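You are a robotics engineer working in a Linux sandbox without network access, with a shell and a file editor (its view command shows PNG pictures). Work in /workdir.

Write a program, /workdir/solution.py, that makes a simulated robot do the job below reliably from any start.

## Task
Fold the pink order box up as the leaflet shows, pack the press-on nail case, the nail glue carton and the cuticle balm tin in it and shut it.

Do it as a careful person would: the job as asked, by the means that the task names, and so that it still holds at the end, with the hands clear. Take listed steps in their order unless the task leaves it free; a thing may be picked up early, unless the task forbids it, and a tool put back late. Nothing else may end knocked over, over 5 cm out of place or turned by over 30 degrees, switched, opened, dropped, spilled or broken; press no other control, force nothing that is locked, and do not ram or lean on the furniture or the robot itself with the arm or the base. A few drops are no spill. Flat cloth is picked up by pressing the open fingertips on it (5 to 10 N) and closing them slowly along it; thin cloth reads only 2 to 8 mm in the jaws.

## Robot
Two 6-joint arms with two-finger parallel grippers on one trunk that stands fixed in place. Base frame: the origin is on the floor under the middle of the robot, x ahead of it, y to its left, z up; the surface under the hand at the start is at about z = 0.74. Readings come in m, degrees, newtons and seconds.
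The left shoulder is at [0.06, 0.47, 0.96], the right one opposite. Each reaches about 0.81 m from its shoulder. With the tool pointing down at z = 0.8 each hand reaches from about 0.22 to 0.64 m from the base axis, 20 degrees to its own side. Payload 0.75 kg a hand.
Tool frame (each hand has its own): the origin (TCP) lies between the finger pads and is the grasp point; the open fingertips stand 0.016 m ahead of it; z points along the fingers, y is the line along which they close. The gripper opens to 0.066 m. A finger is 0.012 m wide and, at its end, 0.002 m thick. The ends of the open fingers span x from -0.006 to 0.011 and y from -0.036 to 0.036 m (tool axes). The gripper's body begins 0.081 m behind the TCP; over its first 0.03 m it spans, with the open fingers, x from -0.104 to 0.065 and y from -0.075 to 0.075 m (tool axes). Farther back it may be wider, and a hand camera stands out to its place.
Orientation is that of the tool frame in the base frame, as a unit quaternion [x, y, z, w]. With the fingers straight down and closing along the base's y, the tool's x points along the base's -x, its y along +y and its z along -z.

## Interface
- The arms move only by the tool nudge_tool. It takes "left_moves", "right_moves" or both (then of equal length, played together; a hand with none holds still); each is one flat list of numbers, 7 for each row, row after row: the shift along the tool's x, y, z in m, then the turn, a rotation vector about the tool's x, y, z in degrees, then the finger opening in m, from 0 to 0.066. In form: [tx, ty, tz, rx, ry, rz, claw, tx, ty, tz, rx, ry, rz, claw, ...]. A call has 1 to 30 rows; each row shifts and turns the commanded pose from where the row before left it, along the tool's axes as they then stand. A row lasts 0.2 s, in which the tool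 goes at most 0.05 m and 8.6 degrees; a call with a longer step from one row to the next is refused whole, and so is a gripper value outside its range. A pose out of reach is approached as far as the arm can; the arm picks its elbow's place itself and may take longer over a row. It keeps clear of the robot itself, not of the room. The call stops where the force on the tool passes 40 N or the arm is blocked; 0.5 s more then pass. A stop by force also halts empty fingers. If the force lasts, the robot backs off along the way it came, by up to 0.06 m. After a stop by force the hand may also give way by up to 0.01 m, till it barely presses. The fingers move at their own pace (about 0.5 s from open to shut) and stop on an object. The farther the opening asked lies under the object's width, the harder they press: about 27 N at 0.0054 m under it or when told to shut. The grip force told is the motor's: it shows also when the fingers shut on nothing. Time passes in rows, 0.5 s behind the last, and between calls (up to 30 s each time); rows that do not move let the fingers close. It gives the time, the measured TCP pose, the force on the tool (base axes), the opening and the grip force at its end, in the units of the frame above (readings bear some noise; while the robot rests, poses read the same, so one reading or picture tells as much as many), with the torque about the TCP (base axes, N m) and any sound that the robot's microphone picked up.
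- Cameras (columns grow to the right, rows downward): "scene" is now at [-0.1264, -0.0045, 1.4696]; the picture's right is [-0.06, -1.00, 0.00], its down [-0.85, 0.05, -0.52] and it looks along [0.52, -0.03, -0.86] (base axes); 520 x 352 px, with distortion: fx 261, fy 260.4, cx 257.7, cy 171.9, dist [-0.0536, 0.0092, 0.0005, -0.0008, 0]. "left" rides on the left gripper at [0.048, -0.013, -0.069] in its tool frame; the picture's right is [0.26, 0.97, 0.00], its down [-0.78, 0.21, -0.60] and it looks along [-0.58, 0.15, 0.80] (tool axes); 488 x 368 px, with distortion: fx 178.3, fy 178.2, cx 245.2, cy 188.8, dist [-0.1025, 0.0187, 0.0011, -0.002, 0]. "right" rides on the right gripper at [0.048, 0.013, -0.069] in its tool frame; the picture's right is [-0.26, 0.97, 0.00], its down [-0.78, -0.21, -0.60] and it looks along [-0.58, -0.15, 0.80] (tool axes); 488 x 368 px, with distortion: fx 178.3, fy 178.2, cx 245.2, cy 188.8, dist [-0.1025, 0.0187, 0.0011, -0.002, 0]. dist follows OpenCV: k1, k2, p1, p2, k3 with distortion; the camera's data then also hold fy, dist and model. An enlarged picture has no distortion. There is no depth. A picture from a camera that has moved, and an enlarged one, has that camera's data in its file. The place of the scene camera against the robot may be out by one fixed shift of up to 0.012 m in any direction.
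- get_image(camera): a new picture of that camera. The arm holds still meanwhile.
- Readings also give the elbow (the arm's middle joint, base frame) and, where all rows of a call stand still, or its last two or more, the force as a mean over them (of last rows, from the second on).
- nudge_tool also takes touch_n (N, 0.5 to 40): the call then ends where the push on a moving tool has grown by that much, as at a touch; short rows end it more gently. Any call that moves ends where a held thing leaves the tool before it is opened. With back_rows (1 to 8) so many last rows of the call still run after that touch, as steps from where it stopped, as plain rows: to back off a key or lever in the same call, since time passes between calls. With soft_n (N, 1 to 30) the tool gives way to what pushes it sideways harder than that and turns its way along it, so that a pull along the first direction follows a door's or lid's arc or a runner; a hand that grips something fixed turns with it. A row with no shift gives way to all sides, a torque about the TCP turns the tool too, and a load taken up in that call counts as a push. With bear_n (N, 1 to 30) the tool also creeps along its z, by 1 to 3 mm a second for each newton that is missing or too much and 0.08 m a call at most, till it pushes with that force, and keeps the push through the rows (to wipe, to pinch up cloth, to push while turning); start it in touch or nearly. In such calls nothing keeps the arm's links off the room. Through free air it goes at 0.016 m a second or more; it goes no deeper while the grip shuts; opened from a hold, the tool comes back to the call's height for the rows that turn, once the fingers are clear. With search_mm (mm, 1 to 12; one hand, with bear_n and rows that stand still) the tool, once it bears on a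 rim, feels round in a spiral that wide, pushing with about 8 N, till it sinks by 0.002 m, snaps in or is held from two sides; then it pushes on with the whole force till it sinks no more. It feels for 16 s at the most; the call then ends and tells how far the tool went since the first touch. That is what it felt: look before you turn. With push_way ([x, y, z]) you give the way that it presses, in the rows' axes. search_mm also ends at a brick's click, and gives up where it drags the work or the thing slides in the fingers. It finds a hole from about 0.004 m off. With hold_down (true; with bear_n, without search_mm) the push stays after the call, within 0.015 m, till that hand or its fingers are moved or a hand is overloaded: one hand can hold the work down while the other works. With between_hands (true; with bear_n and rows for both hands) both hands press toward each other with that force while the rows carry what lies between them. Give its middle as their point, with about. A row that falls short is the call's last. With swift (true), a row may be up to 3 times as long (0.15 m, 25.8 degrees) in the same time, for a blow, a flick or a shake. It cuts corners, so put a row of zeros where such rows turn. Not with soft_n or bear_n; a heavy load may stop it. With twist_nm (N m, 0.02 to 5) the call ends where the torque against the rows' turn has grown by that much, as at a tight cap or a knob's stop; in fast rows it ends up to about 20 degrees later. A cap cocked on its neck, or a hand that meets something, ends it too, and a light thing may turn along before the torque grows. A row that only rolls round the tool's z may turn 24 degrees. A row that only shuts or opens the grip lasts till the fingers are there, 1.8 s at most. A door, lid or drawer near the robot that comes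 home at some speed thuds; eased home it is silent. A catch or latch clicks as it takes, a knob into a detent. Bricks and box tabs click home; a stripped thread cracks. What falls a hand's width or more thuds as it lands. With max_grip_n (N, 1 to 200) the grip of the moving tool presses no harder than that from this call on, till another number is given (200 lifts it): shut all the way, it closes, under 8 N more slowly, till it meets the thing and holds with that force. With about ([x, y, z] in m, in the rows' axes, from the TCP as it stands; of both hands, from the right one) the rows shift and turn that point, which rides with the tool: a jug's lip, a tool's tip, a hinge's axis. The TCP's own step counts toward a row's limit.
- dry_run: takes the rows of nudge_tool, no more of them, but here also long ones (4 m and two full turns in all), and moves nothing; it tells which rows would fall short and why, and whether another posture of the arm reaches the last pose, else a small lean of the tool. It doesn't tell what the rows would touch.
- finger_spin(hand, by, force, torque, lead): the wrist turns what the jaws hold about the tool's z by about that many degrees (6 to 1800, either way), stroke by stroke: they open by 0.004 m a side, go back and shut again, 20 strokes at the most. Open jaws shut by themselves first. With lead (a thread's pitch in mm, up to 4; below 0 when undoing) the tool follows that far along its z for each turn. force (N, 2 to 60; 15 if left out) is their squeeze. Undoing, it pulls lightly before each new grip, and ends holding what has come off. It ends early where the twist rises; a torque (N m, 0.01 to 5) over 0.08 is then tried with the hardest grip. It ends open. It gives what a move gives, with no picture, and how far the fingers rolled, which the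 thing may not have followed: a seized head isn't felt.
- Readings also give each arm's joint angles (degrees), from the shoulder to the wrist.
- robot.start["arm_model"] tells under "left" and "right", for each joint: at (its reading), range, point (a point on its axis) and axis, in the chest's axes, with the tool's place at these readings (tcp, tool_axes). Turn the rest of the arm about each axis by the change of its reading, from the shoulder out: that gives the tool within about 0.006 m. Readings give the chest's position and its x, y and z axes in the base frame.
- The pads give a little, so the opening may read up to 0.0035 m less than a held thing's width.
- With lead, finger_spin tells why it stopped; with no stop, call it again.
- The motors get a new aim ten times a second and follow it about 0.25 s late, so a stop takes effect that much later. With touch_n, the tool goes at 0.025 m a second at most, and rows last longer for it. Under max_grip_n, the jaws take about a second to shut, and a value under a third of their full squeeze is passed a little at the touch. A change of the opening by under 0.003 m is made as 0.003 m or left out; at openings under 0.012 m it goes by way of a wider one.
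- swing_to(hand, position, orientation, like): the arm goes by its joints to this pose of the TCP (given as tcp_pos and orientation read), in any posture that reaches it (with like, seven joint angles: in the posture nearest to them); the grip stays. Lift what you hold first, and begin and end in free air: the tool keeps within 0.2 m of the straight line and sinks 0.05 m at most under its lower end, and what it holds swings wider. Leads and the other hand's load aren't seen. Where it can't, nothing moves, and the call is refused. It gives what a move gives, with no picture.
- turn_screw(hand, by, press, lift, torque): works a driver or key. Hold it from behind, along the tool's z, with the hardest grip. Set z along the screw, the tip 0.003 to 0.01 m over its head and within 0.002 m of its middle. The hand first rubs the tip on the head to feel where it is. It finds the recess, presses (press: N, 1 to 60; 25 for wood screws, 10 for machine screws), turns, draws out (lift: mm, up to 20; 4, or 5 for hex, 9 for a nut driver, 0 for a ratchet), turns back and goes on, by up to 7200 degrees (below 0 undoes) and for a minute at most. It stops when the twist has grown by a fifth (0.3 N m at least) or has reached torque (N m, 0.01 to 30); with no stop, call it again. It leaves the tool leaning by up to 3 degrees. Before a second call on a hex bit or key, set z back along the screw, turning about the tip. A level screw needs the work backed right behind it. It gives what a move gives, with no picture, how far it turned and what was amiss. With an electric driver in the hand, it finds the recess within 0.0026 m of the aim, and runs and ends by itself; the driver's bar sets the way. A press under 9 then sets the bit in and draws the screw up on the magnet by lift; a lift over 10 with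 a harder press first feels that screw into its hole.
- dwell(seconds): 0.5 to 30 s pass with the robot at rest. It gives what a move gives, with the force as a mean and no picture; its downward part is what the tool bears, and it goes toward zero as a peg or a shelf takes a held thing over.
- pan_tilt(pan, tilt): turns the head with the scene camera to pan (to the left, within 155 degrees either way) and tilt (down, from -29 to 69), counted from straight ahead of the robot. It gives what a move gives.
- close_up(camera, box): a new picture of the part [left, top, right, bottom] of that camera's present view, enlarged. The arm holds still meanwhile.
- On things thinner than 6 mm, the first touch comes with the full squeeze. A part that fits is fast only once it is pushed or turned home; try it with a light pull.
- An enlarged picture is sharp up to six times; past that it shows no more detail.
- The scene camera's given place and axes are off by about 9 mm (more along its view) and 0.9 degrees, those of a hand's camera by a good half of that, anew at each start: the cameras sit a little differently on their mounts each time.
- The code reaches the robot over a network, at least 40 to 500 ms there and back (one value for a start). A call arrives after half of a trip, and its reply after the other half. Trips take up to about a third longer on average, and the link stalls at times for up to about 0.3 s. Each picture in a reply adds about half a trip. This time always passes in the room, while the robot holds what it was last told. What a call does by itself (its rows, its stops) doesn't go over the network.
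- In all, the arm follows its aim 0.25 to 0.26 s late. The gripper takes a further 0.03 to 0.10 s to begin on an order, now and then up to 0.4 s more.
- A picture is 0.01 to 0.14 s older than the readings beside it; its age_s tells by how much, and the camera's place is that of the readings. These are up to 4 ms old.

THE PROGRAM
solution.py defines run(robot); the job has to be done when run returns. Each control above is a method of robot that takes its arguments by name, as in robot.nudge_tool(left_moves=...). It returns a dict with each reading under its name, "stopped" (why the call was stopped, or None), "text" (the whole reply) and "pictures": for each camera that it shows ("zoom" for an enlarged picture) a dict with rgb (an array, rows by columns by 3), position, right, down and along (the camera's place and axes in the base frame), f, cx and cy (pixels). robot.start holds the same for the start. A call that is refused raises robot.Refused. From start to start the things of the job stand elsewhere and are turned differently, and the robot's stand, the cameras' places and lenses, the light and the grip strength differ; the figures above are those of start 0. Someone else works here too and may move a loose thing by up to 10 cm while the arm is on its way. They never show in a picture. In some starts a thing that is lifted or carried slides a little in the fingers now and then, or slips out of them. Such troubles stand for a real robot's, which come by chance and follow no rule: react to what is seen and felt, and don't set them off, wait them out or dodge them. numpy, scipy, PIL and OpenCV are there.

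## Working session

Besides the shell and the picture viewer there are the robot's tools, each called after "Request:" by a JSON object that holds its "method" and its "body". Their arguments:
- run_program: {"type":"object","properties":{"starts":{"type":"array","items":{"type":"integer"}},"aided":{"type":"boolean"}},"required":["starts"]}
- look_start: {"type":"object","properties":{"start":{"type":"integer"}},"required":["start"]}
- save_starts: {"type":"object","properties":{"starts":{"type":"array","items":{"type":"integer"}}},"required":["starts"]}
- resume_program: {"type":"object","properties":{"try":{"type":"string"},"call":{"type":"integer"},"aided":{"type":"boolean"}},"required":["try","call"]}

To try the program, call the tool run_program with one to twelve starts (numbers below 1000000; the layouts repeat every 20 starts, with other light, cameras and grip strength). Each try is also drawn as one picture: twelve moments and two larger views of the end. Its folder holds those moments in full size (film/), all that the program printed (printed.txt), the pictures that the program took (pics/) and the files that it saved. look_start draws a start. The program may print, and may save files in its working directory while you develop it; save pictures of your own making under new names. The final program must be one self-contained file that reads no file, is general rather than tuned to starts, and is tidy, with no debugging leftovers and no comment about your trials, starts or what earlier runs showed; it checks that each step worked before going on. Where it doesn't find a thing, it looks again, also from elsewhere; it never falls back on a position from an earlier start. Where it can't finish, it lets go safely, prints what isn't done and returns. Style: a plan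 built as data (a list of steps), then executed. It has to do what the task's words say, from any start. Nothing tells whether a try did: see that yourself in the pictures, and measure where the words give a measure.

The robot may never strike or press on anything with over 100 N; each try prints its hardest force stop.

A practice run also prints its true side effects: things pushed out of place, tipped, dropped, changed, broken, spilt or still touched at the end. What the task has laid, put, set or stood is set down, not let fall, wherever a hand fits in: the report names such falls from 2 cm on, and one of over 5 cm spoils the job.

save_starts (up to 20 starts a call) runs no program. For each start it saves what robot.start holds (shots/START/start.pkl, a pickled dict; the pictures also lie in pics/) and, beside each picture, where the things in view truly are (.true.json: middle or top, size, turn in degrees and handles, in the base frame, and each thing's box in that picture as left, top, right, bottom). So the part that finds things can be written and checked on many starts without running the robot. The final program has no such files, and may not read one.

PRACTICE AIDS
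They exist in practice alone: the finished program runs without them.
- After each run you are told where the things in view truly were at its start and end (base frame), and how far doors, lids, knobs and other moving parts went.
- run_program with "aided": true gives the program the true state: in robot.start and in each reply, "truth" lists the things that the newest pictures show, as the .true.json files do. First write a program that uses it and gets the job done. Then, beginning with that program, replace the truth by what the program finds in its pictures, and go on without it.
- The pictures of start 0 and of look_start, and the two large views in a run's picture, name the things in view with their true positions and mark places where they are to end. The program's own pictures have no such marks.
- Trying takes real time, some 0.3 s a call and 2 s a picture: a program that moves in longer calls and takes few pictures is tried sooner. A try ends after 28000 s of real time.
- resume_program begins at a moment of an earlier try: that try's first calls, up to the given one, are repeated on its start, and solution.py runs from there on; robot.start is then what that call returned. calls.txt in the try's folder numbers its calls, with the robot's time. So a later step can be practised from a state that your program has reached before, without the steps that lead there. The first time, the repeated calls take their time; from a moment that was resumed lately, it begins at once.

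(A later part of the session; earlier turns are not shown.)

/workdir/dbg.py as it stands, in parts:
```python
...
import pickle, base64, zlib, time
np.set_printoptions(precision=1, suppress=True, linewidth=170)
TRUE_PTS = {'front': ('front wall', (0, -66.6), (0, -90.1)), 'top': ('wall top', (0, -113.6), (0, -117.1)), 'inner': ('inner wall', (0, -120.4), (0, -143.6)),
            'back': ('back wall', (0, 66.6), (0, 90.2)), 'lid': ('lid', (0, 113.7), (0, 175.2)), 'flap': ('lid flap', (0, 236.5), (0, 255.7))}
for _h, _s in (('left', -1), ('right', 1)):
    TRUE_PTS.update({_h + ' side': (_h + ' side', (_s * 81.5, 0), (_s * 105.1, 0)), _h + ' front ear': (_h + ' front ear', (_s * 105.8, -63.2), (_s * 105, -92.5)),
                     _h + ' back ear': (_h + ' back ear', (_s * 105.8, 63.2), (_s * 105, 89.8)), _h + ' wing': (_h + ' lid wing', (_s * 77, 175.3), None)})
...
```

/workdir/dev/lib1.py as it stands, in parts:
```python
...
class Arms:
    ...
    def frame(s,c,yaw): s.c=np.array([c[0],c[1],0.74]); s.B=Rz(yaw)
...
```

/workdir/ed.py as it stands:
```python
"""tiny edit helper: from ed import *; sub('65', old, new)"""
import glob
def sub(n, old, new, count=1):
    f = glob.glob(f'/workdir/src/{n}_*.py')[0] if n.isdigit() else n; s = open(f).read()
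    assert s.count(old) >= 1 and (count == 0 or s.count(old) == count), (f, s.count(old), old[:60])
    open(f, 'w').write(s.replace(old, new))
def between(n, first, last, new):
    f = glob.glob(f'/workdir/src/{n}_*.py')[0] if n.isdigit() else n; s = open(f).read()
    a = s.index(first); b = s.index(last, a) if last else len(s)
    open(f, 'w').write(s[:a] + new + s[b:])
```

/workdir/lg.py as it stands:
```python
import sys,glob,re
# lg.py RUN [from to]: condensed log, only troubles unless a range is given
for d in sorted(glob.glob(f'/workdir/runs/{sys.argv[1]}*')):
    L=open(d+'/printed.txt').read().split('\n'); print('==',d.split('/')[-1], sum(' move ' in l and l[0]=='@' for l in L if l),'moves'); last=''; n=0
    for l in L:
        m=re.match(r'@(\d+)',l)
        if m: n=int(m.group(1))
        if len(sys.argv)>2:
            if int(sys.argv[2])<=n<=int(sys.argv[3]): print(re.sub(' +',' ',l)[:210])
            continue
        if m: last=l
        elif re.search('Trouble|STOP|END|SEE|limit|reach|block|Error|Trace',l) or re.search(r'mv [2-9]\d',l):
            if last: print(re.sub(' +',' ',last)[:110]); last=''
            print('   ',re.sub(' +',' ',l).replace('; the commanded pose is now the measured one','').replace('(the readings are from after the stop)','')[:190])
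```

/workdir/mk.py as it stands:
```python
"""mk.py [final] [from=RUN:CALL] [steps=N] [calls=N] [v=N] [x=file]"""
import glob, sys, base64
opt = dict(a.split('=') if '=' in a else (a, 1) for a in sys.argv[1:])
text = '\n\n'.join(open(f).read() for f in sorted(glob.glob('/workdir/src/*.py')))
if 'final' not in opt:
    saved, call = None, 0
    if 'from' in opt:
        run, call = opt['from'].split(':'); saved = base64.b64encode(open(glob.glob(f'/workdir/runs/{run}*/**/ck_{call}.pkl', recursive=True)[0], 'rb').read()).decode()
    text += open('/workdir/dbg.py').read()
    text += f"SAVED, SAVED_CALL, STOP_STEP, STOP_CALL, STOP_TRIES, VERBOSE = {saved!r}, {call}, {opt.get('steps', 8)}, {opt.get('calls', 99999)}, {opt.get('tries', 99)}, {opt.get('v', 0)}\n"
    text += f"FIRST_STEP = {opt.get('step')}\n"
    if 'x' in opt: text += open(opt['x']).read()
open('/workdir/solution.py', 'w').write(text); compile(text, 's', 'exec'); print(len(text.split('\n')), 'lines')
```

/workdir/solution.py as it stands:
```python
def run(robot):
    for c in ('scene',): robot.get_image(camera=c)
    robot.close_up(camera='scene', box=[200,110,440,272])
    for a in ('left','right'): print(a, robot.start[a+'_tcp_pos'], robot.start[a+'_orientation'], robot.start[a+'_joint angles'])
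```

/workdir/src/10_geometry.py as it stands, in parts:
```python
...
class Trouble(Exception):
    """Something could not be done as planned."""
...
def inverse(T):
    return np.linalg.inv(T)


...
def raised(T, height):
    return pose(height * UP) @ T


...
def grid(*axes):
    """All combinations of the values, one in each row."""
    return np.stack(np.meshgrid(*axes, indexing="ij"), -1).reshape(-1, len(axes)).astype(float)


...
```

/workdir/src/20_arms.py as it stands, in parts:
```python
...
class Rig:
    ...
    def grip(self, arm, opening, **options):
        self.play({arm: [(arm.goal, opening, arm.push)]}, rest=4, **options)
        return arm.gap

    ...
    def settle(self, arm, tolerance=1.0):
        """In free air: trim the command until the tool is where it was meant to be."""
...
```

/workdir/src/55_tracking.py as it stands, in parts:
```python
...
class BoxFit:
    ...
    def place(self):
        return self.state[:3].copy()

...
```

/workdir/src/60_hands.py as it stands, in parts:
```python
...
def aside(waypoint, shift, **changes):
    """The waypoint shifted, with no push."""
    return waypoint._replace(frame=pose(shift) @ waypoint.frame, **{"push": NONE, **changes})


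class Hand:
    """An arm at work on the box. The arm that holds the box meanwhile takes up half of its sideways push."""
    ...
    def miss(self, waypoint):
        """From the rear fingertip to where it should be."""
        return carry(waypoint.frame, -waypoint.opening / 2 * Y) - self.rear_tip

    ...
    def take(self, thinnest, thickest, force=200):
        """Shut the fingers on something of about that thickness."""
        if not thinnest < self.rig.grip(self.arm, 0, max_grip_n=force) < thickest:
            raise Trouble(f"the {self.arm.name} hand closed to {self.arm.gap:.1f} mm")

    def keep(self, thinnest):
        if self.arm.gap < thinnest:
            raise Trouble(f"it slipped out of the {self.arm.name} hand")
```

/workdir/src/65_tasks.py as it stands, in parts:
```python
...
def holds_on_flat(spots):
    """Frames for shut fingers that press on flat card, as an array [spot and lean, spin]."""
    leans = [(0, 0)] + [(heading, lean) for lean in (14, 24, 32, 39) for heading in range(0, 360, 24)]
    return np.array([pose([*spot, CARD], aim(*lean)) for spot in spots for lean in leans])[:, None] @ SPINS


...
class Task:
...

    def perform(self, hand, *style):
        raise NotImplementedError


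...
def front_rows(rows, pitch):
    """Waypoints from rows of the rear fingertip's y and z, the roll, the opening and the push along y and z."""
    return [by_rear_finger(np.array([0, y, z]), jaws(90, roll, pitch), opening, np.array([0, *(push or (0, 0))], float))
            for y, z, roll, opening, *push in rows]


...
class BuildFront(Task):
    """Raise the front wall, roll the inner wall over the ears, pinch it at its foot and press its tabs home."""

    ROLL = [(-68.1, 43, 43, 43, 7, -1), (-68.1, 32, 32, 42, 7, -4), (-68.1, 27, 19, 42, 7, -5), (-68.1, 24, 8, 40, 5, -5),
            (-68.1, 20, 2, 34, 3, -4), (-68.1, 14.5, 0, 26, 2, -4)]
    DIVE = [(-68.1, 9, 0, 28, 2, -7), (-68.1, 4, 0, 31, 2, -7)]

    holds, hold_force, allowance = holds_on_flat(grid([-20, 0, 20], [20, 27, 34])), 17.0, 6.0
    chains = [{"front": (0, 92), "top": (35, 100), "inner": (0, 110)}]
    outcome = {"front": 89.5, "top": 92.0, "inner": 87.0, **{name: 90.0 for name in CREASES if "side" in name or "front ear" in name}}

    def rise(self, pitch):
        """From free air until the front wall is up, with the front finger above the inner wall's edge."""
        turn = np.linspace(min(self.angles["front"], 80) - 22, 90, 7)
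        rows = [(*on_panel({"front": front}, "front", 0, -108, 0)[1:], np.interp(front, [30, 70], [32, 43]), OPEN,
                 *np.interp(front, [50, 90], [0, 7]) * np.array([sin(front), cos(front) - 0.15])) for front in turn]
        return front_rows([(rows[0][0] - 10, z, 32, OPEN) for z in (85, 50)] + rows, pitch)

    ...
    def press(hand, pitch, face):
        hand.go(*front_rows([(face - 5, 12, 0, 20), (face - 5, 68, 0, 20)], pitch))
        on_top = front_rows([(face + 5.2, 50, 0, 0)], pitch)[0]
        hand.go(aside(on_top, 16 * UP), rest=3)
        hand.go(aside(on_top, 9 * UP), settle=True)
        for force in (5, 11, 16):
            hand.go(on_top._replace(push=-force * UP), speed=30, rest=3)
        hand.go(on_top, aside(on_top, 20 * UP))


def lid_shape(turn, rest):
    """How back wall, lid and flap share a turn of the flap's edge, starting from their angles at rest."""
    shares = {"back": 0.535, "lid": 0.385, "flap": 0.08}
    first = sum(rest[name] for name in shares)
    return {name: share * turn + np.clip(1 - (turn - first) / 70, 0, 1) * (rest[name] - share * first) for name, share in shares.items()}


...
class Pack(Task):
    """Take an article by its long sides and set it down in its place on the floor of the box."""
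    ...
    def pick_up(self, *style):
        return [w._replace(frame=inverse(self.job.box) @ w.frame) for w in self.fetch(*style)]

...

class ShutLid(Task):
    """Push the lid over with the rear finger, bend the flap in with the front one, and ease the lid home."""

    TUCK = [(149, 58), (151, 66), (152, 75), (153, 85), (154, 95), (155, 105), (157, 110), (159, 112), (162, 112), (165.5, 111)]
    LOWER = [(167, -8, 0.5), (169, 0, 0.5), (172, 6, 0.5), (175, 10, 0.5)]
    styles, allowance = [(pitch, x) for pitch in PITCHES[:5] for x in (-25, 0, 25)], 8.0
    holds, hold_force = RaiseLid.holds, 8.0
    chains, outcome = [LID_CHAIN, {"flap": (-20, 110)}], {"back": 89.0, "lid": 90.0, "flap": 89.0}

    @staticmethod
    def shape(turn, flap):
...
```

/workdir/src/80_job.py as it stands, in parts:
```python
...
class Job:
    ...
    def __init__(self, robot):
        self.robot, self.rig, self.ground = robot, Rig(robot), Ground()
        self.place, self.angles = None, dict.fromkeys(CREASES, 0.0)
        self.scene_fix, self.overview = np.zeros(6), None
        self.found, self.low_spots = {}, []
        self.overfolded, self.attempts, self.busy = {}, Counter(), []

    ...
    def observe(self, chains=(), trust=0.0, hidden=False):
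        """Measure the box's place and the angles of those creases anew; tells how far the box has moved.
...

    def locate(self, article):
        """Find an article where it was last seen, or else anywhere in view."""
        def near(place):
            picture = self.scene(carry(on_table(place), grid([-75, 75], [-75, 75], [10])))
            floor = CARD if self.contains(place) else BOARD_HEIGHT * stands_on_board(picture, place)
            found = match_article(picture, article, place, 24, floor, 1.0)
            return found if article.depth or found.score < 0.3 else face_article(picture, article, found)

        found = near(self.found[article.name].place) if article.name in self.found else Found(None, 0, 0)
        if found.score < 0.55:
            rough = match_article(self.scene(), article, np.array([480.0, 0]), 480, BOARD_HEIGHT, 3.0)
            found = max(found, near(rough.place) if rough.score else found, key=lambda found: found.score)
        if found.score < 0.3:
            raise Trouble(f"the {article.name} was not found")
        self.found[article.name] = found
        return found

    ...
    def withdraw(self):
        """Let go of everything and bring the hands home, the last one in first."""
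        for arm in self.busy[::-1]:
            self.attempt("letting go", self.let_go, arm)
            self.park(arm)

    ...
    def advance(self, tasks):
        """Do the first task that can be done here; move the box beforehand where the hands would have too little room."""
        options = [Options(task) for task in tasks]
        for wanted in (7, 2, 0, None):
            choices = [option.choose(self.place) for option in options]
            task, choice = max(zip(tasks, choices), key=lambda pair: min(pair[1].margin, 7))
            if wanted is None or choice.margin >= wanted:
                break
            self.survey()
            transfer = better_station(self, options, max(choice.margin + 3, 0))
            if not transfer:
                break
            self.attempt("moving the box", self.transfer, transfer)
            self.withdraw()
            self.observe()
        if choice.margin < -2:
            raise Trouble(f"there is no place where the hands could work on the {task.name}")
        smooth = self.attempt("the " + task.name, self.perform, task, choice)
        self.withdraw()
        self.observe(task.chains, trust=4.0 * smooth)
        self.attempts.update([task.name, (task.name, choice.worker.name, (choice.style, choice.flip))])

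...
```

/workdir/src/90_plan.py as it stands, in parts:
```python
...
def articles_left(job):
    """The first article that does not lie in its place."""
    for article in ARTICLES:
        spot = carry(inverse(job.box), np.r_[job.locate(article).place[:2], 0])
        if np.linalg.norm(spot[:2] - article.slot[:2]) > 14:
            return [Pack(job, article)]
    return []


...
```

```bash
cd /workdir && python3 - <<'E'
from ed import *
# front wall: gentler push, second press farther in
sub('65','holds, hold_force, allowance = holds_on_flat(grid([-20, 0, 20], [20, 27, 34])), 17.0, 6.0','holds, hold_force, allowance = holds_on_flat(grid([-20, 0, 20], [20, 27, 34])), 15.0, 6.0')
sub('65','[(-68.1, 43, 43, 43, 7, -1), (-68.1, 32, 32, 42, 7, -4), (-68.1, 27, 19, 42, 7, -5)','[(-68.1, 43, 43, 43, 5, -1), (-68.1, 32, 32, 42, 5, -4), (-68.1, 27, 19, 42, 5, -5)')
sub('65','np.interp(front, [50, 90], [0, 7])','np.interp(front, [50, 90], [0, 5])')
between('65','''        on_top = front_rows([(face + 5.2''','\n\ndef lid_shape','''        for inward in (5.5, 7.5):
            on_top = front_rows([(face + inward, 50, 0, 0)], pitch)[0]
            hand.go(aside(on_top, 16 * UP), rest=3)
            hand.go(aside(on_top, 9 * UP), settle=True)
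            for force in (5, 11, 17):
                hand.go(on_top._replace(push=-force * UP), speed=30, rest=3)
            hand.go(on_top, aside(on_top, 20 * UP))
            if hand.rig.clicks:
                break
''')
# packing: put back on trouble, check that it reached the floor
between('65','''    def perform(self, hand, *style):
        article, (over, grasp)''','\n\nclass ShutLid','''    def bring(self, hand, above, put):
        """Up from where the hand is, over, and down until the article stands."""
        here, least = inverse(self.job.box) @ hand.arm.target @ inverse(FLIPS[hand.flip]), hand.arm.gap - 5
        hand.go(Waypoint(raised(here, above.frame[2, 3] - here[2, 3]), 0.0), speed=80)
        hand.keep(least)
        hand.hop(above._replace(opening=0.0), grid([-0.5, 0.5], [-0.5, 0.5], [1]) * [self.article.length, self.article.width, 22])
        hand.rig.settle(hand.arm)
        hand.keep(least)
        hand.go(aside(put, 8 * UP, opening=0.0), speed=50, settle=True)
        hand.go(aside(put, -1 * UP, opening=0.0, push=-1.5 * UP), speed=20, rest=2)
        hand.keep(least)
        if hand.miss(put)[2] < -10:
            raise Trouble("something is in the way")
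        hand.go(aside(put, -1 * UP), rest=4)
        hand.rig.grip(hand.arm, put.opening, max_grip_n=200)

    def perform(self, hand, *style):
        over, grasp = self.pick_up(*style)
        now = self.job.locate(self.article, hidden=True)
        if now.score > 0.45 and np.linalg.norm(now.place[:2] - self.found.place[:2]) > 6:
            raise Trouble("it has been moved")
        hand.go(aside(grasp, 22 * UP), settle=True)
        hand.go(grasp, speed=40, rest=1, settle=True)
        hand.take(12, self.article.width + 6, self.GRIP)
        try:
            self.bring(hand, *self.way(*style)[:2])
        except Trouble:
            if hand.arm.gap > 12:
                self.bring(hand, over, grasp)
            raise
''')
sub('80','def locate(self, article):','def locate(self, article, hidden=False):')
sub('80','''        if found.score < 0.3:
            raise Trouble(f"the {article.name} was not found")
        self.found[article.name] = found
        return found''','''        if found.score >= (0.45 if hidden else 0.3):
            self.found[article.name] = found
        elif not hidden:
            raise Trouble(f"the {article.name} was not found")
        return found''')
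sub('80','self.overfolded, self.attempts, self.busy = {}, Counter(), []','self.overfolded, self.attempts, self.finished, self.busy = {}, Counter(), set(), []')
sub('80','''        self.withdraw()
        self.observe(task.chains, trust=4.0 * smooth)''','''        self.withdraw()
        (self.finished.add if smooth else self.finished.discard)(task.name)
        self.observe(task.chains, trust=4.0 * smooth)''')
sub('90','''    """The first article that does not lie in its place."""''','''    """The first article that has not been set down in its place."""''')
sub('90','''        if np.linalg.norm(spot[:2] - article.slot[:2]) > 14:''','''        if np.linalg.norm(spot[:2] - article.slot[:2]) > 14 or (article.name not in job.finished and job.attempts[article.name] < 3):''')
# debug prints go to a file
sub('dbg.py',"np.set_printoptions(precision=1, suppress=True, linewidth=170)","""np.set_printoptions(precision=1, suppress=True, linewidth=170)
import builtins
def print(*a):
    with open('log.txt', 'a') as f: builtins.print(*a, file=f)
    if VERBOSE or str(a[0]).startswith(('END', 'STOPPED')): builtins.print(*a)""")
sub('lg.py',"L=open(d+'/printed.txt')","L=open((glob.glob(d+'/**/log.txt',recursive=True) or [d+'/printed.txt'])[0])")
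E
python3 mk.py tries=8 && python3 tp.py 1 19 2>&1 | tail -8
```

```text
2334 lines
1: [ 304.8 -130.7 -151.6] | lse:L24m16 ls:L16m17 >>r[337,-99,-140] rse:R24m19 >>l[369,-83,-128] rs:R8m18 | rbe:R0m22 rfe:R0m14 >>r[321,-99,-140] lbe:R0m22 lfe:L0m15 | fe:L-24m10 >>r[353,-131,-152] fw:L-24m16 >>r[337,-99,-148] iw:L8m7 | le:R0m22 ol:R0m18 bw:R-8m17 | rw:R27m16 >>r[337,-99,-168] lw:R27m10 | f:R8m15 | pnc:R-30m15 ngc:R-30m16 cbt:L12m20 | l:R-16m12
19: [ 357.6   97.8 -106.8] | lse:L0m22 ls:L0m18 rse:R-24m16 rs:R-8m17 | lbe:L0m16 rfe:L0m17 >>l[358,82,-135] rbe:R0m22 lfe:L0m22 17s | fe:L-16m18 fw:L-24m11 >>l[358,50,-139] iw:L8m7 | le:R0m22 ol:R-8m22 bw:R-8m19 | >>l[390,82,-231] lw:R27m10 rw:L27m16 | f:L-24m14 | pnc:L0m16 ngc:L0m22 cbt:L0m22 | >>l[390,66,-299] l:L-16m12
```

Request:
{"method": "run_program", "body": {"starts": [59,23,24,26], "aided": true}}

```text
start 59: the program crashed; ended at 1681 s after 684 calls; force stops 0; side effects: none; picture: runs/095_start59/film.png
truly, at the start (base frame, m): pink order box middle [0.359, 0.096, 0.741], turned -107.0 degrees; press-on nail case middle [0.453, 0.309, 0.756], turned -89.0 degrees; pink order box inside top [0.361, 0.095, 0.743], turned -107.0 degrees; nail glue carton middle [0.373, 0.308, 0.756], turned -89.0 degrees; cuticle balm tin middle [0.298, 0.307, 0.756], turned -89.0 degrees; pink order box right front ear middle [0.241, 0.021, 0.741], turned to -0.0 degrees (shut 90.0, open 0.0); pink order box right side middle [0.329, -0.005, 0.741], turned to -0.0 degrees (shut 90.0, open 0.0); pink order box front wall middle [0.273, 0.121, 0.741], turned to -0.0 degrees (shut 90.0, open 0.0); pink order box wall top middle [0.247, 0.129, 0.741], turned to -0.0 degrees (shut 90.0, open 0.0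); pink order box inner wall middle [0.221, 0.137, 0.741], turned to 0.0 degrees (shut 90.0, open 0.0); pink order box right back ear middle [0.415, -0.03, 0.741], turned to 0.0 degrees (shut 90.0, open 0.0); pink order box back wall middle [0.446, 0.07, 0.741], turned to -0.0 degrees (shut 90.0, open 0.0); pink order box left front ear middle [0.3, 0.223, 0.741], turned to -0.0 degrees (shut 90.0, open 0.0); pink order box left side middle [0.389, 0.196, 0.741], turned to -0.0 degrees (shut 90.0, open 0.0); pink order box right lid wing middle [0.503, -0.046, 0.741], turned to 0.0 degrees (shut 90.0, open 0.0); pink order box left back ear middle [0.475, 0.171, 0.741], turned to 0.0 degrees (shut 90.0, open 0.0)
truly, at the end (base frame, m): pink order box middle [0.301, -0.091, 0.741], turned -165.0 degrees; press-on nail case middle [0.453, 0.31, 0.756], turned -89.0 degrees; pink order box inside top [0.302, -0.093, 0.743], turned -165.0 degrees; nail glue carton middle [0.374, 0.308, 0.756], turned -89.0 degrees; cuticle balm tin middle [0.299, 0.307, 0.756], turned -89.0 degrees; order board middle [0.374, 0.308, 0.744], turned -89.0 degrees; pink order box lid flap middle [0.344, -0.256, 0.888], turned to 56.7 degrees (shut 90.0, open 0.0); pink order box right lid wing middle [0.259, -0.234, 0.833], turned to 89.6 degrees (shut 90.0, open 0.0); pink order box lid middle [0.337, -0.227, 0.82], turned to 14.2 degrees (shut 90.0, open 0.0); towel middle [0.533, 0.594, 0.762], its own corners [[0.627, 0.651, 0.744], [0.539, 0.599, 0.743], [0.374, 0.561, 0.763], [0.589, 0.666, 0.758]], 30% lying open; pink order box left lid wing middle [0.408, -0.195, 0.833], turned to 89.5 degrees (shut 90.0, open 0.0); pink order box right back ear middle [0.264, -0.166, 0.764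], turned to 90.9 degrees (shut 90.0, open 0.0); pink order box back wall middle [0.323, -0.173, 0.756], turned to 39.0 degrees (shut 90.0, open 0.0); pink order box left back ear middle [0.37, -0.138, 0.765], turned to 89.9 degrees (shut 90.0, open 0.0); pink order box wall top middle [0.285, -0.03, 0.789], turned to 85.8 degrees (shut 90.0, open 0.0); pink order box front wall middle [0.284, -0.026, 0.765], turned to 89.4 degrees (shut 90.0, open 0.0)
truly, parts that move: pink order box right front ear turns from 90 (shut) to 0 (open) degrees: -0 at the start, -60.6 to 156.1 on the way, 89.6 at the end; pink order box right side turns from 90 (shut) to 0 (open) degrees: -0 at the start, -0 to 155.1 on the way, 91 at the end; pink order box front wall turns from 90 (shut) to 0 (open) degrees: -0 at the start, -0.5 to 91.3 on the way, 89.4 at the end; pink order box wall top turns from 90 (shut) to 0 (open) degrees: -0 at the start, -0.2 to 97.7 on the way, 85.8 at the end; pink order box inner wall turns from 90 (shut) to 0 (open) degrees: 0 at the start, 0 to 109 on the way, 93.3 at the end; pink order box right back ear turns from 90 (shut) to 0 (open) degrees: 0 at the start, -60.5 to 157.4 on the way, 90.9 at the end; pink order box back wall turns from 90 (shut) to 0 (open) degrees: -0 at the start, -2.9 to 76.9 on the way, 39 at the end; pink order box left front ear turns from 90 (shut) to 0 (open) degrees: -0 at the start, -52.2 to 156.5 on the way, 89.6 at the end
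Traceback (most recent call last):
  File "solution.py", line 2327, in run
    job.complete(PLAN[STEP[0]]); STEP[0] += 1
    ~~~~~~~~~~~~^^^^^^^^^^^^^^^
  File "solution.py", line 2105, in complete
    self.advance(tasks)
    ~~~~~~~~~~~~^^^^^^^
  File "solution.py", line 2227, in <lambda>
    setattr(cls, name, lambda self, *a, **k: new(old, self, *a, **k))
                                             ~~~^^^^^^^^^^^^^^^^^^^^
  File "solution.py", line 2272, in _
    return old(job, tasks, *a)
  File "solution.py", line 2094, in advance
    smooth = self.attempt("the " + task.name, self.perform, task, choice)
  File "solution.py", line 2033, in attempt
    action(*arguments)
    ~~~~~~^^^^^^^^^^^^
  File "solution.py", line 2227, in <lambda>
    setattr(cls, name, lambda self, *a, **k: new(old, self, *a, **k))
                                             ~~~^^^^^^^^^^^^^^^^^^^^
  File "solution.py", line 2277, in _
    return old(job, task, c)
  File "solution.py", line 2069, in perform
    task.perform(hand, *choice.style)
    ~~~~~~~~~~~~^^^^^^^^^^^^^^^^^^^^^
  File "solution.py", line 1588, in perform
    now = self.job.locate(self.article, hidden=True)
  File "solution.py", line 2227, in <lambda>
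    setattr(cls, name, lambda self, *a, **k: new(old, self, *a, **k))
                                             ~~~^^^^^^^^^^^^^^^^^^^^
TypeError: _() got an unexpected keyword argument 'hidden'

start 23: the program crashed; ended at 2176 s after 842 calls; force stops 2, the hardest at 51 N; side effects: none; picture: runs/095_start23/film.png
truly, at the start (base frame, m): pink order box middle [0.327, -0.123, 0.741], turned -140.0 degrees; press-on nail case middle [0.534, -0.033, 0.756], turned -142.0 degrees; pink order box inside top [0.328, -0.124, 0.743], turned -140.0 degrees; nail glue carton middle [0.486, 0.031, 0.756], turned -142.0 degrees; cuticle balm tin middle [0.44, 0.09, 0.756], turned -142.0 degrees; pink order box back wall middle [0.385, -0.191, 0.741], turned to -0.0 degrees (shut 90.0, open 0.0); pink order box right back ear middle [0.305, -0.259, 0.741], turned to 0.0 degrees (shut 90.0, open 0.0); pink order box lid middle [0.44, -0.256, 0.741], turned to -0.0 degrees (shut 90.0, open 0.0); pink order box right lid wing middle [0.37, -0.32, 0.741], turned to 0.0 degrees (shut 90.0, open 0.0); pink order box right side middle [0.247, -0.191, 0.741], turned to -0.0 degrees (shut 90.0, open 0.0); pink order box left front ear middle [0.347, 0.016, 0.741], turned to -0.0 degrees (shut 90.0, open 0.0); pink order box inner wall middle [0.234, -0.013, 0.741], turned to 0.0 degrees (shut 90.0, open 0.0); pink order box wall top middle [0.251, -0.033, 0.741], turned to -0.0 degrees (shut 90.0, open 0.0); pink order box left back ear middle [0.465, -0.123, 0.741], turned to 0.0 degrees (shut 90.0, open 0.0); pink order box front wall middle [0.268, -0.054, 0.741], turned to -0.0 degrees (shut 90.0, open 0.0); pink order box left lid wing middle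 [0.514, -0.197, 0.741], turned to 0.0 degrees (shut 90.0, open 0.0)
truly, at the end (base frame, m): pink order box middle [0.319, -0.105, 0.741], turned -152.0 degrees; press-on nail case middle [0.534, -0.033, 0.756], turned -142.0 degrees; pink order box inside top [0.32, -0.106, 0.743], turned -152.0 degrees; nail glue carton middle [0.486, 0.031, 0.756], turned -142.0 degrees; cuticle balm tin middle [0.44, 0.09, 0.756], turned -142.0 degrees; order board middle [0.486, 0.031, 0.744], turned -142.0 degrees; pink order box left side middle [0.391, -0.067, 0.765], turned to 90.4 degrees (shut 90.0, open 0.0); pink order box left lid wing middle [0.446, -0.181, 0.832], turned to 89.8 degrees (shut 90.0, open 0.0); pink order box left back ear middle [0.397, -0.135, 0.765], turned to 90.1 degrees (shut 90.0, open 0.0); pink order box left front ear middle [0.336, -0.024, 0.765], turned to 89.6 degrees (shut 90.0, open 0.0); pink order box back wall middle [0.359, -0.181, 0.755], turned to 35.1 degrees (shut 90.0, open 0.0); pink order box wall top middle [0.29, -0.049, 0.788], turned to 93.0 degrees (shut 90.0, open 0.0); pink order box lid middle [0.384, -0.228, 0.82], turned to 20.8 degrees (shut 90.0, open 0.0); pink order box inner wall middle [0.291, -0.052, 0.765], turned to 86.2 degrees (shut 90.0, open 0.0); pink order box front wall middle [0.288, -0.046, 0.765], turned to 89.4 degrees (shut 90.0, open 0.0); pink order box lid flap middle [0.397, -0.253, 0.888], turned to 53.9 degrees (shut 90.0, open 0.0)
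truly, parts that move: pink order box back wall turns from 90 (shut) to 0 (open) degrees: -0 at the start, -0.6 to 81.5 on the way, 35.1 at the end; pink order box right back ear turns from 90 (shut) to 0 (open) degrees: 0 at the start, -59.9 to 158 on the way, 90.5 at the end; pink order box lid turns from 90 (shut) to 0 (open) degrees: -0 at the start, -0 to 58 on the way, 20.8 at the end; pink order box right lid wing turns from 90 (shut) to 0 (open) degrees: 0 at the start, -0.1 to 150.7 on the way, 89.1 at the end; pink order box right side turns from 90 (shut) to 0 (open) degrees: -0 at the start, -0 to 154.9 on the way, 91.1 at the end; pink order box left front ear turns from 90 (shut) to 0 (open) degrees: -0 at the start, -50.6 to 157.2 on the way, 89.6 at the end; pink order box inner wall turns from 90 (shut) to 0 (open) degrees: 0 at the start, 0 to 108.9 on the way, 86.2 at the end; pink order box wall top turns from 90 (shut) to 0 (open) degrees: -0 at the start, -0.2 to 98.5 on the way, 93 at the end
Traceback (most recent call last):
  File "solution.py", line 2327, in run
    job.complete(PLAN[STEP[0]]); STEP[0] += 1
    ~~~~~~~~~~~~^^^^^^^^^^^^^^^
  File "solution.py", line 2105, in complete
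    self.advance(tasks)
    ~~~~~~~~~~~~^^^^^^^
  File "solution.py", line 2227, in <lambda>
    setattr(cls, name, lambda self, *a, **k: new(old, self, *a, **k))
                                             ~~~^^^^^^^^^^^^^^^^^^^^
  File "solution.py", line 2272, in _
    return old(job, tasks, *a)
  File "solution.py", line 2094, in advance
    smooth = self.attempt("the " + task.name, self.perform, task, choice)
  File "solution.py", line 2033, in attempt
    action(*arguments)
    ~~~~~~^^^^^^^^^^^^
  File "solution.py", line 2227, in <lambda>
    setattr(cls, name, lambda self, *a, **k: new(old, self, *a, **k))
                                             ~~~^^^^^^^^^^^^^^^^^^^^
  File "solution.py", line 2277, in _
    return old(job, task, c)
  File "solution.py", line 2069, in perform
    task.perform(hand, *choice.style)
    ~~~~~~~~~~~~^^^^^^^^^^^^^^^^^^^^^
  File "solution.py", line 1588, in perform
    now = self.job.locate(self.article, hidden=True)
  File "solution.py", line 2227, in <lambda>
    setattr(cls, name, lambda self, *a, **k: new(old, self, *a, **k))
                                             ~~~^^^^^^^^^^^^^^^^^^^^
TypeError: _() got an unexpected keyword argument 'hidden'

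start 24: the program crashed; ended at 2709 s after 1037 calls; force stops 0; side effects: none; picture: runs/095_start24/film.png
truly, at the start (base frame, m): pink order box middle [0.331, -0.143, 0.741], turned -154.0 degrees; press-on nail case middle [0.525, -0.012, 0.756], turned -140.0 degrees; pink order box inside top [0.332, -0.145, 0.743], turned -154.0 degrees; nail glue carton middle [0.474, 0.049, 0.756], turned -140.0 degrees; cuticle balm tin middle [0.427, 0.107, 0.756], turned -140.0 degrees; pink order box front wall middle [0.292, -0.062, 0.741], turned to -0.0 degrees (shut 90.0, open 0.0); pink order box right front ear middle [0.196, -0.106, 0.741], turned to -0.0 degrees (shut 90.0, open 0.0); pink order box inner wall middle [0.269, -0.014, 0.741], turned to 0.0 degrees (shut 90.0, open 0.0); pink order box right side middle [0.236, -0.189, 0.741], turned to -0.0 degrees (shut 90.0, open 0.0); pink order box wall top middle [0.28, -0.038, 0.741], turned to -0.0 degrees (shut 90.0, open 0.0); pink order box left front ear middle [0.386, -0.015, 0.741], turned to -0.0 degrees (shut 90.0, open 0.0); pink order box right back ear middle [0.275, -0.27, 0.741], turned to 0.0 degrees (shut 90.0, open 0.0); pink order box back wall middle [0.37, -0.225, 0.741], turned to -0.0 degrees (shut 90.0, open 0.0); pink order box left side middle [0.426, -0.098, 0.741], turned to -0.0 degrees (shut 90.0, open 0.0); order board middle [0.474, 0.049, 0.744], turned -140.0 degrees; pink order box left back ear middle [0.464, -0.179, 0.741], turned to 0.0 degrees (shut 90.0, open 0.0)
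truly, at the end (base frame, m): pink order box middle [0.351, -0.099, 0.741], turned -160.0 degrees; press-on nail case middle [0.525, -0.012, 0.756], turned -140.0 degrees; pink order box inside top [0.352, -0.1, 0.743], turned -160.0 degrees; nail glue carton middle [0.474, 0.049, 0.756], turned -140.0 degrees; cuticle balm tin middle [0.427, 0.107, 0.756], turned -140.0 degrees; order board middle [0.474, 0.049, 0.744], turned -140.0 degrees; pink order box left side middle [0.428, -0.071, 0.765], turned to 89.3 degrees (shut 90.0, open 0.0); pink order box left front ear middle [0.379, -0.021, 0.765], turned to 89.6 degrees (shut 90.0, open 0.0); pink order box left back ear middle [0.425, -0.139, 0.765], turned to 90.0 degrees (shut 90.0, open 0.0); pink order box left lid wing middle [0.466, -0.187, 0.835], turned to 89.8 degrees (shut 90.0, open 0.0); pink order box wall top middle [0.329, -0.039, 0.789], turned to 90.1 degrees (shut 90.0, open 0.0); pink order box inner wall middle [0.331, -0.043, 0.765], turned to 89.1 degrees (shut 90.0, open 0.0); pink order box front wall middle [0.328, -0.036, 0.765], turned to 89.4 degrees (shut 90.0, open 0.0); pink order box back wall middle [0.381, -0.179, 0.756], turned to 38.2 degrees (shut 90.0, open 0.0); pink order box lid middle [0.398, -0.226, 0.823], turned to 20.1 degrees (shut 90.0, open 0.0); pink order box right front ear middle [0.281, -0.057, 0.765], turned to 89.6 degrees (shut 90.0, open 0.0)
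truly, parts that move: pink order box front wall turns from 90 (shut) to 0 (open) degrees: -0 at the start, -1.7 to 91.3 on the way, 89.4 at the end; pink order box right front ear turns from 90 (shut) to 0 (open) degrees: -0 at the start, -62.3 to 155.4 on the way, 89.6 at the end; pink order box inner wall turns from 90 (shut) to 0 (open) degrees: 0 at the start, -1.4 to 107 on the way, 89.1 at the end; pink order box right side turns from 90 (shut) to 0 (open) degrees: -0 at the start, -0 to 155.6 on the way, 90.5 at the end; pink order box wall top turns from 90 (shut) to 0 (open) degrees: -0 at the start, -0.3 to 97.9 on the way, 90.1 at the end; pink order box left front ear turns from 90 (shut) to 0 (open) degrees: -0 at the start, -22.7 to 156.3 on the way, 89.6 at the end; pink order box right back ear turns from 90 (shut) to 0 (open) degrees: 0 at the start, -62.3 to 156.6 on the way, 90.5 at the end; pink order box back wall turns from 90 (shut) to 0 (open) degrees: -0 at the start, -0.5 to 85.4 on the way, 38.2 at the end
Traceback (most recent call last):
  File "solution.py", line 2327, in run
    job.complete(PLAN[STEP[0]]); STEP[0] += 1
    ~~~~~~~~~~~~^^^^^^^^^^^^^^^
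  File "solution.py", line 2105, in complete
    self.advance(tasks)
    ~~~~~~~~~~~~^^^^^^^
  File "solution.py", line 2227, in <lambda>
    setattr(cls, name, lambda self, *a, **k: new(old, self, *a, **k))
                                             ~~~^^^^^^^^^^^^^^^^^^^^
  File "solution.py", line 2272, in _
    return old(job, tasks, *a)
  File "solution.py", line 2094, in advance
    smooth = self.attempt("the " + task.name, self.perform, task, choice)
  File "solution.py", line 2033, in attempt
    action(*arguments)
    ~~~~~~^^^^^^^^^^^^
  File "solution.py", line 2227, in <lambda>
    setattr(cls, name, lambda self, *a, **k: new(old, self, *a, **k))
                                             ~~~^^^^^^^^^^^^^^^^^^^^
  File "solution.py", line 2277, in _
    return old(job, task, c)
  File "solution.py", line 2069, in perform
    task.perform(hand, *choice.style)
    ~~~~~~~~~~~~^^^^^^^^^^^^^^^^^^^^^
  File "solution.py", line 1588, in perform
    now = self.job.locate(self.article, hidden=True)
  File "solution.py", line 2227, in <lambda>
    setattr(cls, name, lambda self, *a, **k: new(old, self, *a, **k))
                                             ~~~^^^^^^^^^^^^^^^^^^^^
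TypeError: _() got an unexpected keyword argument 'hidden'

start 26: the program crashed; ended at 2434 s after 1082 calls; force stops 2, the hardest at 46 N; side effects: none; picture: runs/095_start26/film.png
truly, at the start (base frame, m): pink order box middle [0.316, -0.151, 0.741], turned -138.0 degrees; press-on nail case middle [0.505, 0.005, 0.756], turned -137.0 degrees; pink order box inside top [0.318, -0.152, 0.743], turned -138.0 degrees; nail glue carton middle [0.451, 0.064, 0.756], turned -137.0 degrees; cuticle balm tin middle [0.4, 0.119, 0.756], turned -137.0 degrees; order board middle [0.451, 0.064, 0.744], turned -137.0 degrees; pink order box left front ear middle [0.333, -0.012, 0.741], turned to -0.0 degrees (shut 90.0, open 0.0); pink order box back wall middle [0.377, -0.218, 0.741], turned to -0.0 degrees (shut 90.0, open 0.0); pink order box lid middle [0.433, -0.282, 0.741], turned to -0.0 degrees (shut 90.0, open 0.0); pink order box right back ear middle [0.298, -0.288, 0.741], turned to 0.0 degrees (shut 90.0, open 0.0); pink order box left back ear middle [0.454, -0.148, 0.741], turned to 0.0 degrees (shut 90.0, open 0.0); pink order box right lid wing middle [0.365, -0.347, 0.741], turned to 0.0 degrees (shut 90.0, open 0.0); pink order box left lid wing middle [0.506, -0.221, 0.741], turned to 0.0 degrees (shut 90.0, open 0.0); pink order box lid flap middle [0.487, -0.342, 0.741], turned to 0.0 degrees (shut 90.0, open 0.0); pink order box inner wall middle [0.221, -0.044, 0.741], turned to 0.0 degrees (shut 90.0, open 0.0); pink order box right side middle [0.238, -0.221, 0.741], turned to -0.0 degrees (shut 90.0, open 0.0)
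truly, at the end (base frame, m): pink order box middle [0.356, -0.11, 0.741], turned -172.0 degrees; press-on nail case middle [0.506, 0.008, 0.756], turned -137.0 degrees; pink order box inside top [0.356, -0.112, 0.743], turned -172.0 degrees; nail glue carton middle [0.452, 0.066, 0.756], turned -137.0 degrees; cuticle balm tin middle [0.4, 0.121, 0.756], turned -137.0 degrees; order board middle [0.452, 0.066, 0.744], turned -137.0 degrees; pink order box left front ear middle [0.399, -0.04, 0.765], turned to 89.6 degrees (shut 90.0, open 0.0); pink order box left side middle [0.436, -0.099, 0.765], turned to 90.7 degrees (shut 90.0, open 0.0); pink order box wall top middle [0.347, -0.047, 0.789], turned to 85.1 degrees (shut 90.0, open 0.0); pink order box front wall middle [0.347, -0.044, 0.765], turned to 89.4 degrees (shut 90.0, open 0.0); pink order box inner wall middle [0.348, -0.051, 0.766], turned to 94.0 degrees (shut 90.0, open 0.0); pink order box left back ear middle [0.418, -0.164, 0.765], turned to 91.6 degrees (shut 90.0, open 0.0); pink order box right front ear middle [0.296, -0.054, 0.765], turned to 89.6 degrees (shut 90.0, open 0.0); pink order box left lid wing middle [0.448, -0.22, 0.836], turned to 90.9 degrees (shut 90.0, open 0.0); pink order box back wall middle [0.367, -0.194, 0.757], turned to 39.5 degrees (shut 90.0, open 0.0); pink order box right side middle [0.275, -0.121, 0.765], turned to 90.5 degrees (shut 90.0, open 0.0)
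truly, parts that move: pink order box left front ear turns from 90 (shut) to 0 (open) degrees: -0 at the start, -70.4 to 158.4 on the way, 89.6 at the end; pink order box back wall turns from 90 (shut) to 0 (open) degrees: -0 at the start, -0.6 to 84.3 on the way, 39.5 at the end; pink order box lid turns from 90 (shut) to 0 (open) degrees: -0 at the start, -0.1 to 64.9 on the way, 19 at the end; pink order box right back ear turns from 90 (shut) to 0 (open) degrees: 0 at the start, -59.1 to 157.3 on the way, 90.1 at the end; pink order box left back ear turns from 90 (shut) to 0 (open) degrees: 0 at the start, -70.3 to 158.3 on the way, 91.6 at the end; pink order box right lid wing turns from 90 (shut) to 0 (open) degrees: 0 at the start, 0 to 149.5 on the way, 89.1 at the end; pink order box left lid wing turns from 90 (shut) to 0 (open) degrees: 0 at the start, 0 to 151.9 on the way, 90.9 at the end; pink order box lid flap turns from 90 (shut) to 0 (open) degrees: 0 at the start, -12.7 to 100.8 on the way, 54.7 at the end
Traceback (most recent call last):
  File "solution.py", line 2327, in run
    job.complete(PLAN[STEP[0]]); STEP[0] += 1
    ~~~~~~~~~~~~^^^^^^^^^^^^^^^
  File "solution.py", line 2105, in complete
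    self.advance(tasks)
    ~~~~~~~~~~~~^^^^^^^
  File "solution.py", line 2227, in <lambda>
    setattr(cls, name, lambda self, *a, **k: new(old, self, *a, **k))
                                             ~~~^^^^^^^^^^^^^^^^^^^^
  File "solution.py", line 2272, in _
    return old(job, tasks, *a)
  File "solution.py", line 2094, in advance
    smooth = self.attempt("the " + task.name, self.perform, task, choice)
  File "solution.py", line 2033, in attempt
    action(*arguments)
    ~~~~~~^^^^^^^^^^^^
  File "solution.py", line 2227, in <lambda>
    setattr(cls, name, lambda self, *a, **k: new(old, self, *a, **k))
                                             ~~~^^^^^^^^^^^^^^^^^^^^
  File "solution.py", line 2277, in _
    return old(job, task, c)
  File "solution.py", line 2069, in perform
    task.perform(hand, *choice.style)
    ~~~~~~~~~~~~^^^^^^^^^^^^^^^^^^^^^
  File "solution.py", line 1588, in perform
    now = self.job.locate(self.article, hidden=True)
  File "solution.py", line 2227, in <lambda>
    setattr(cls, name, lambda self, *a, **k: new(old, self, *a, **k))
                                             ~~~^^^^^^^^^^^^^^^^^^^^
TypeError: _() got an unexpected keyword argument 'hidden'
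```

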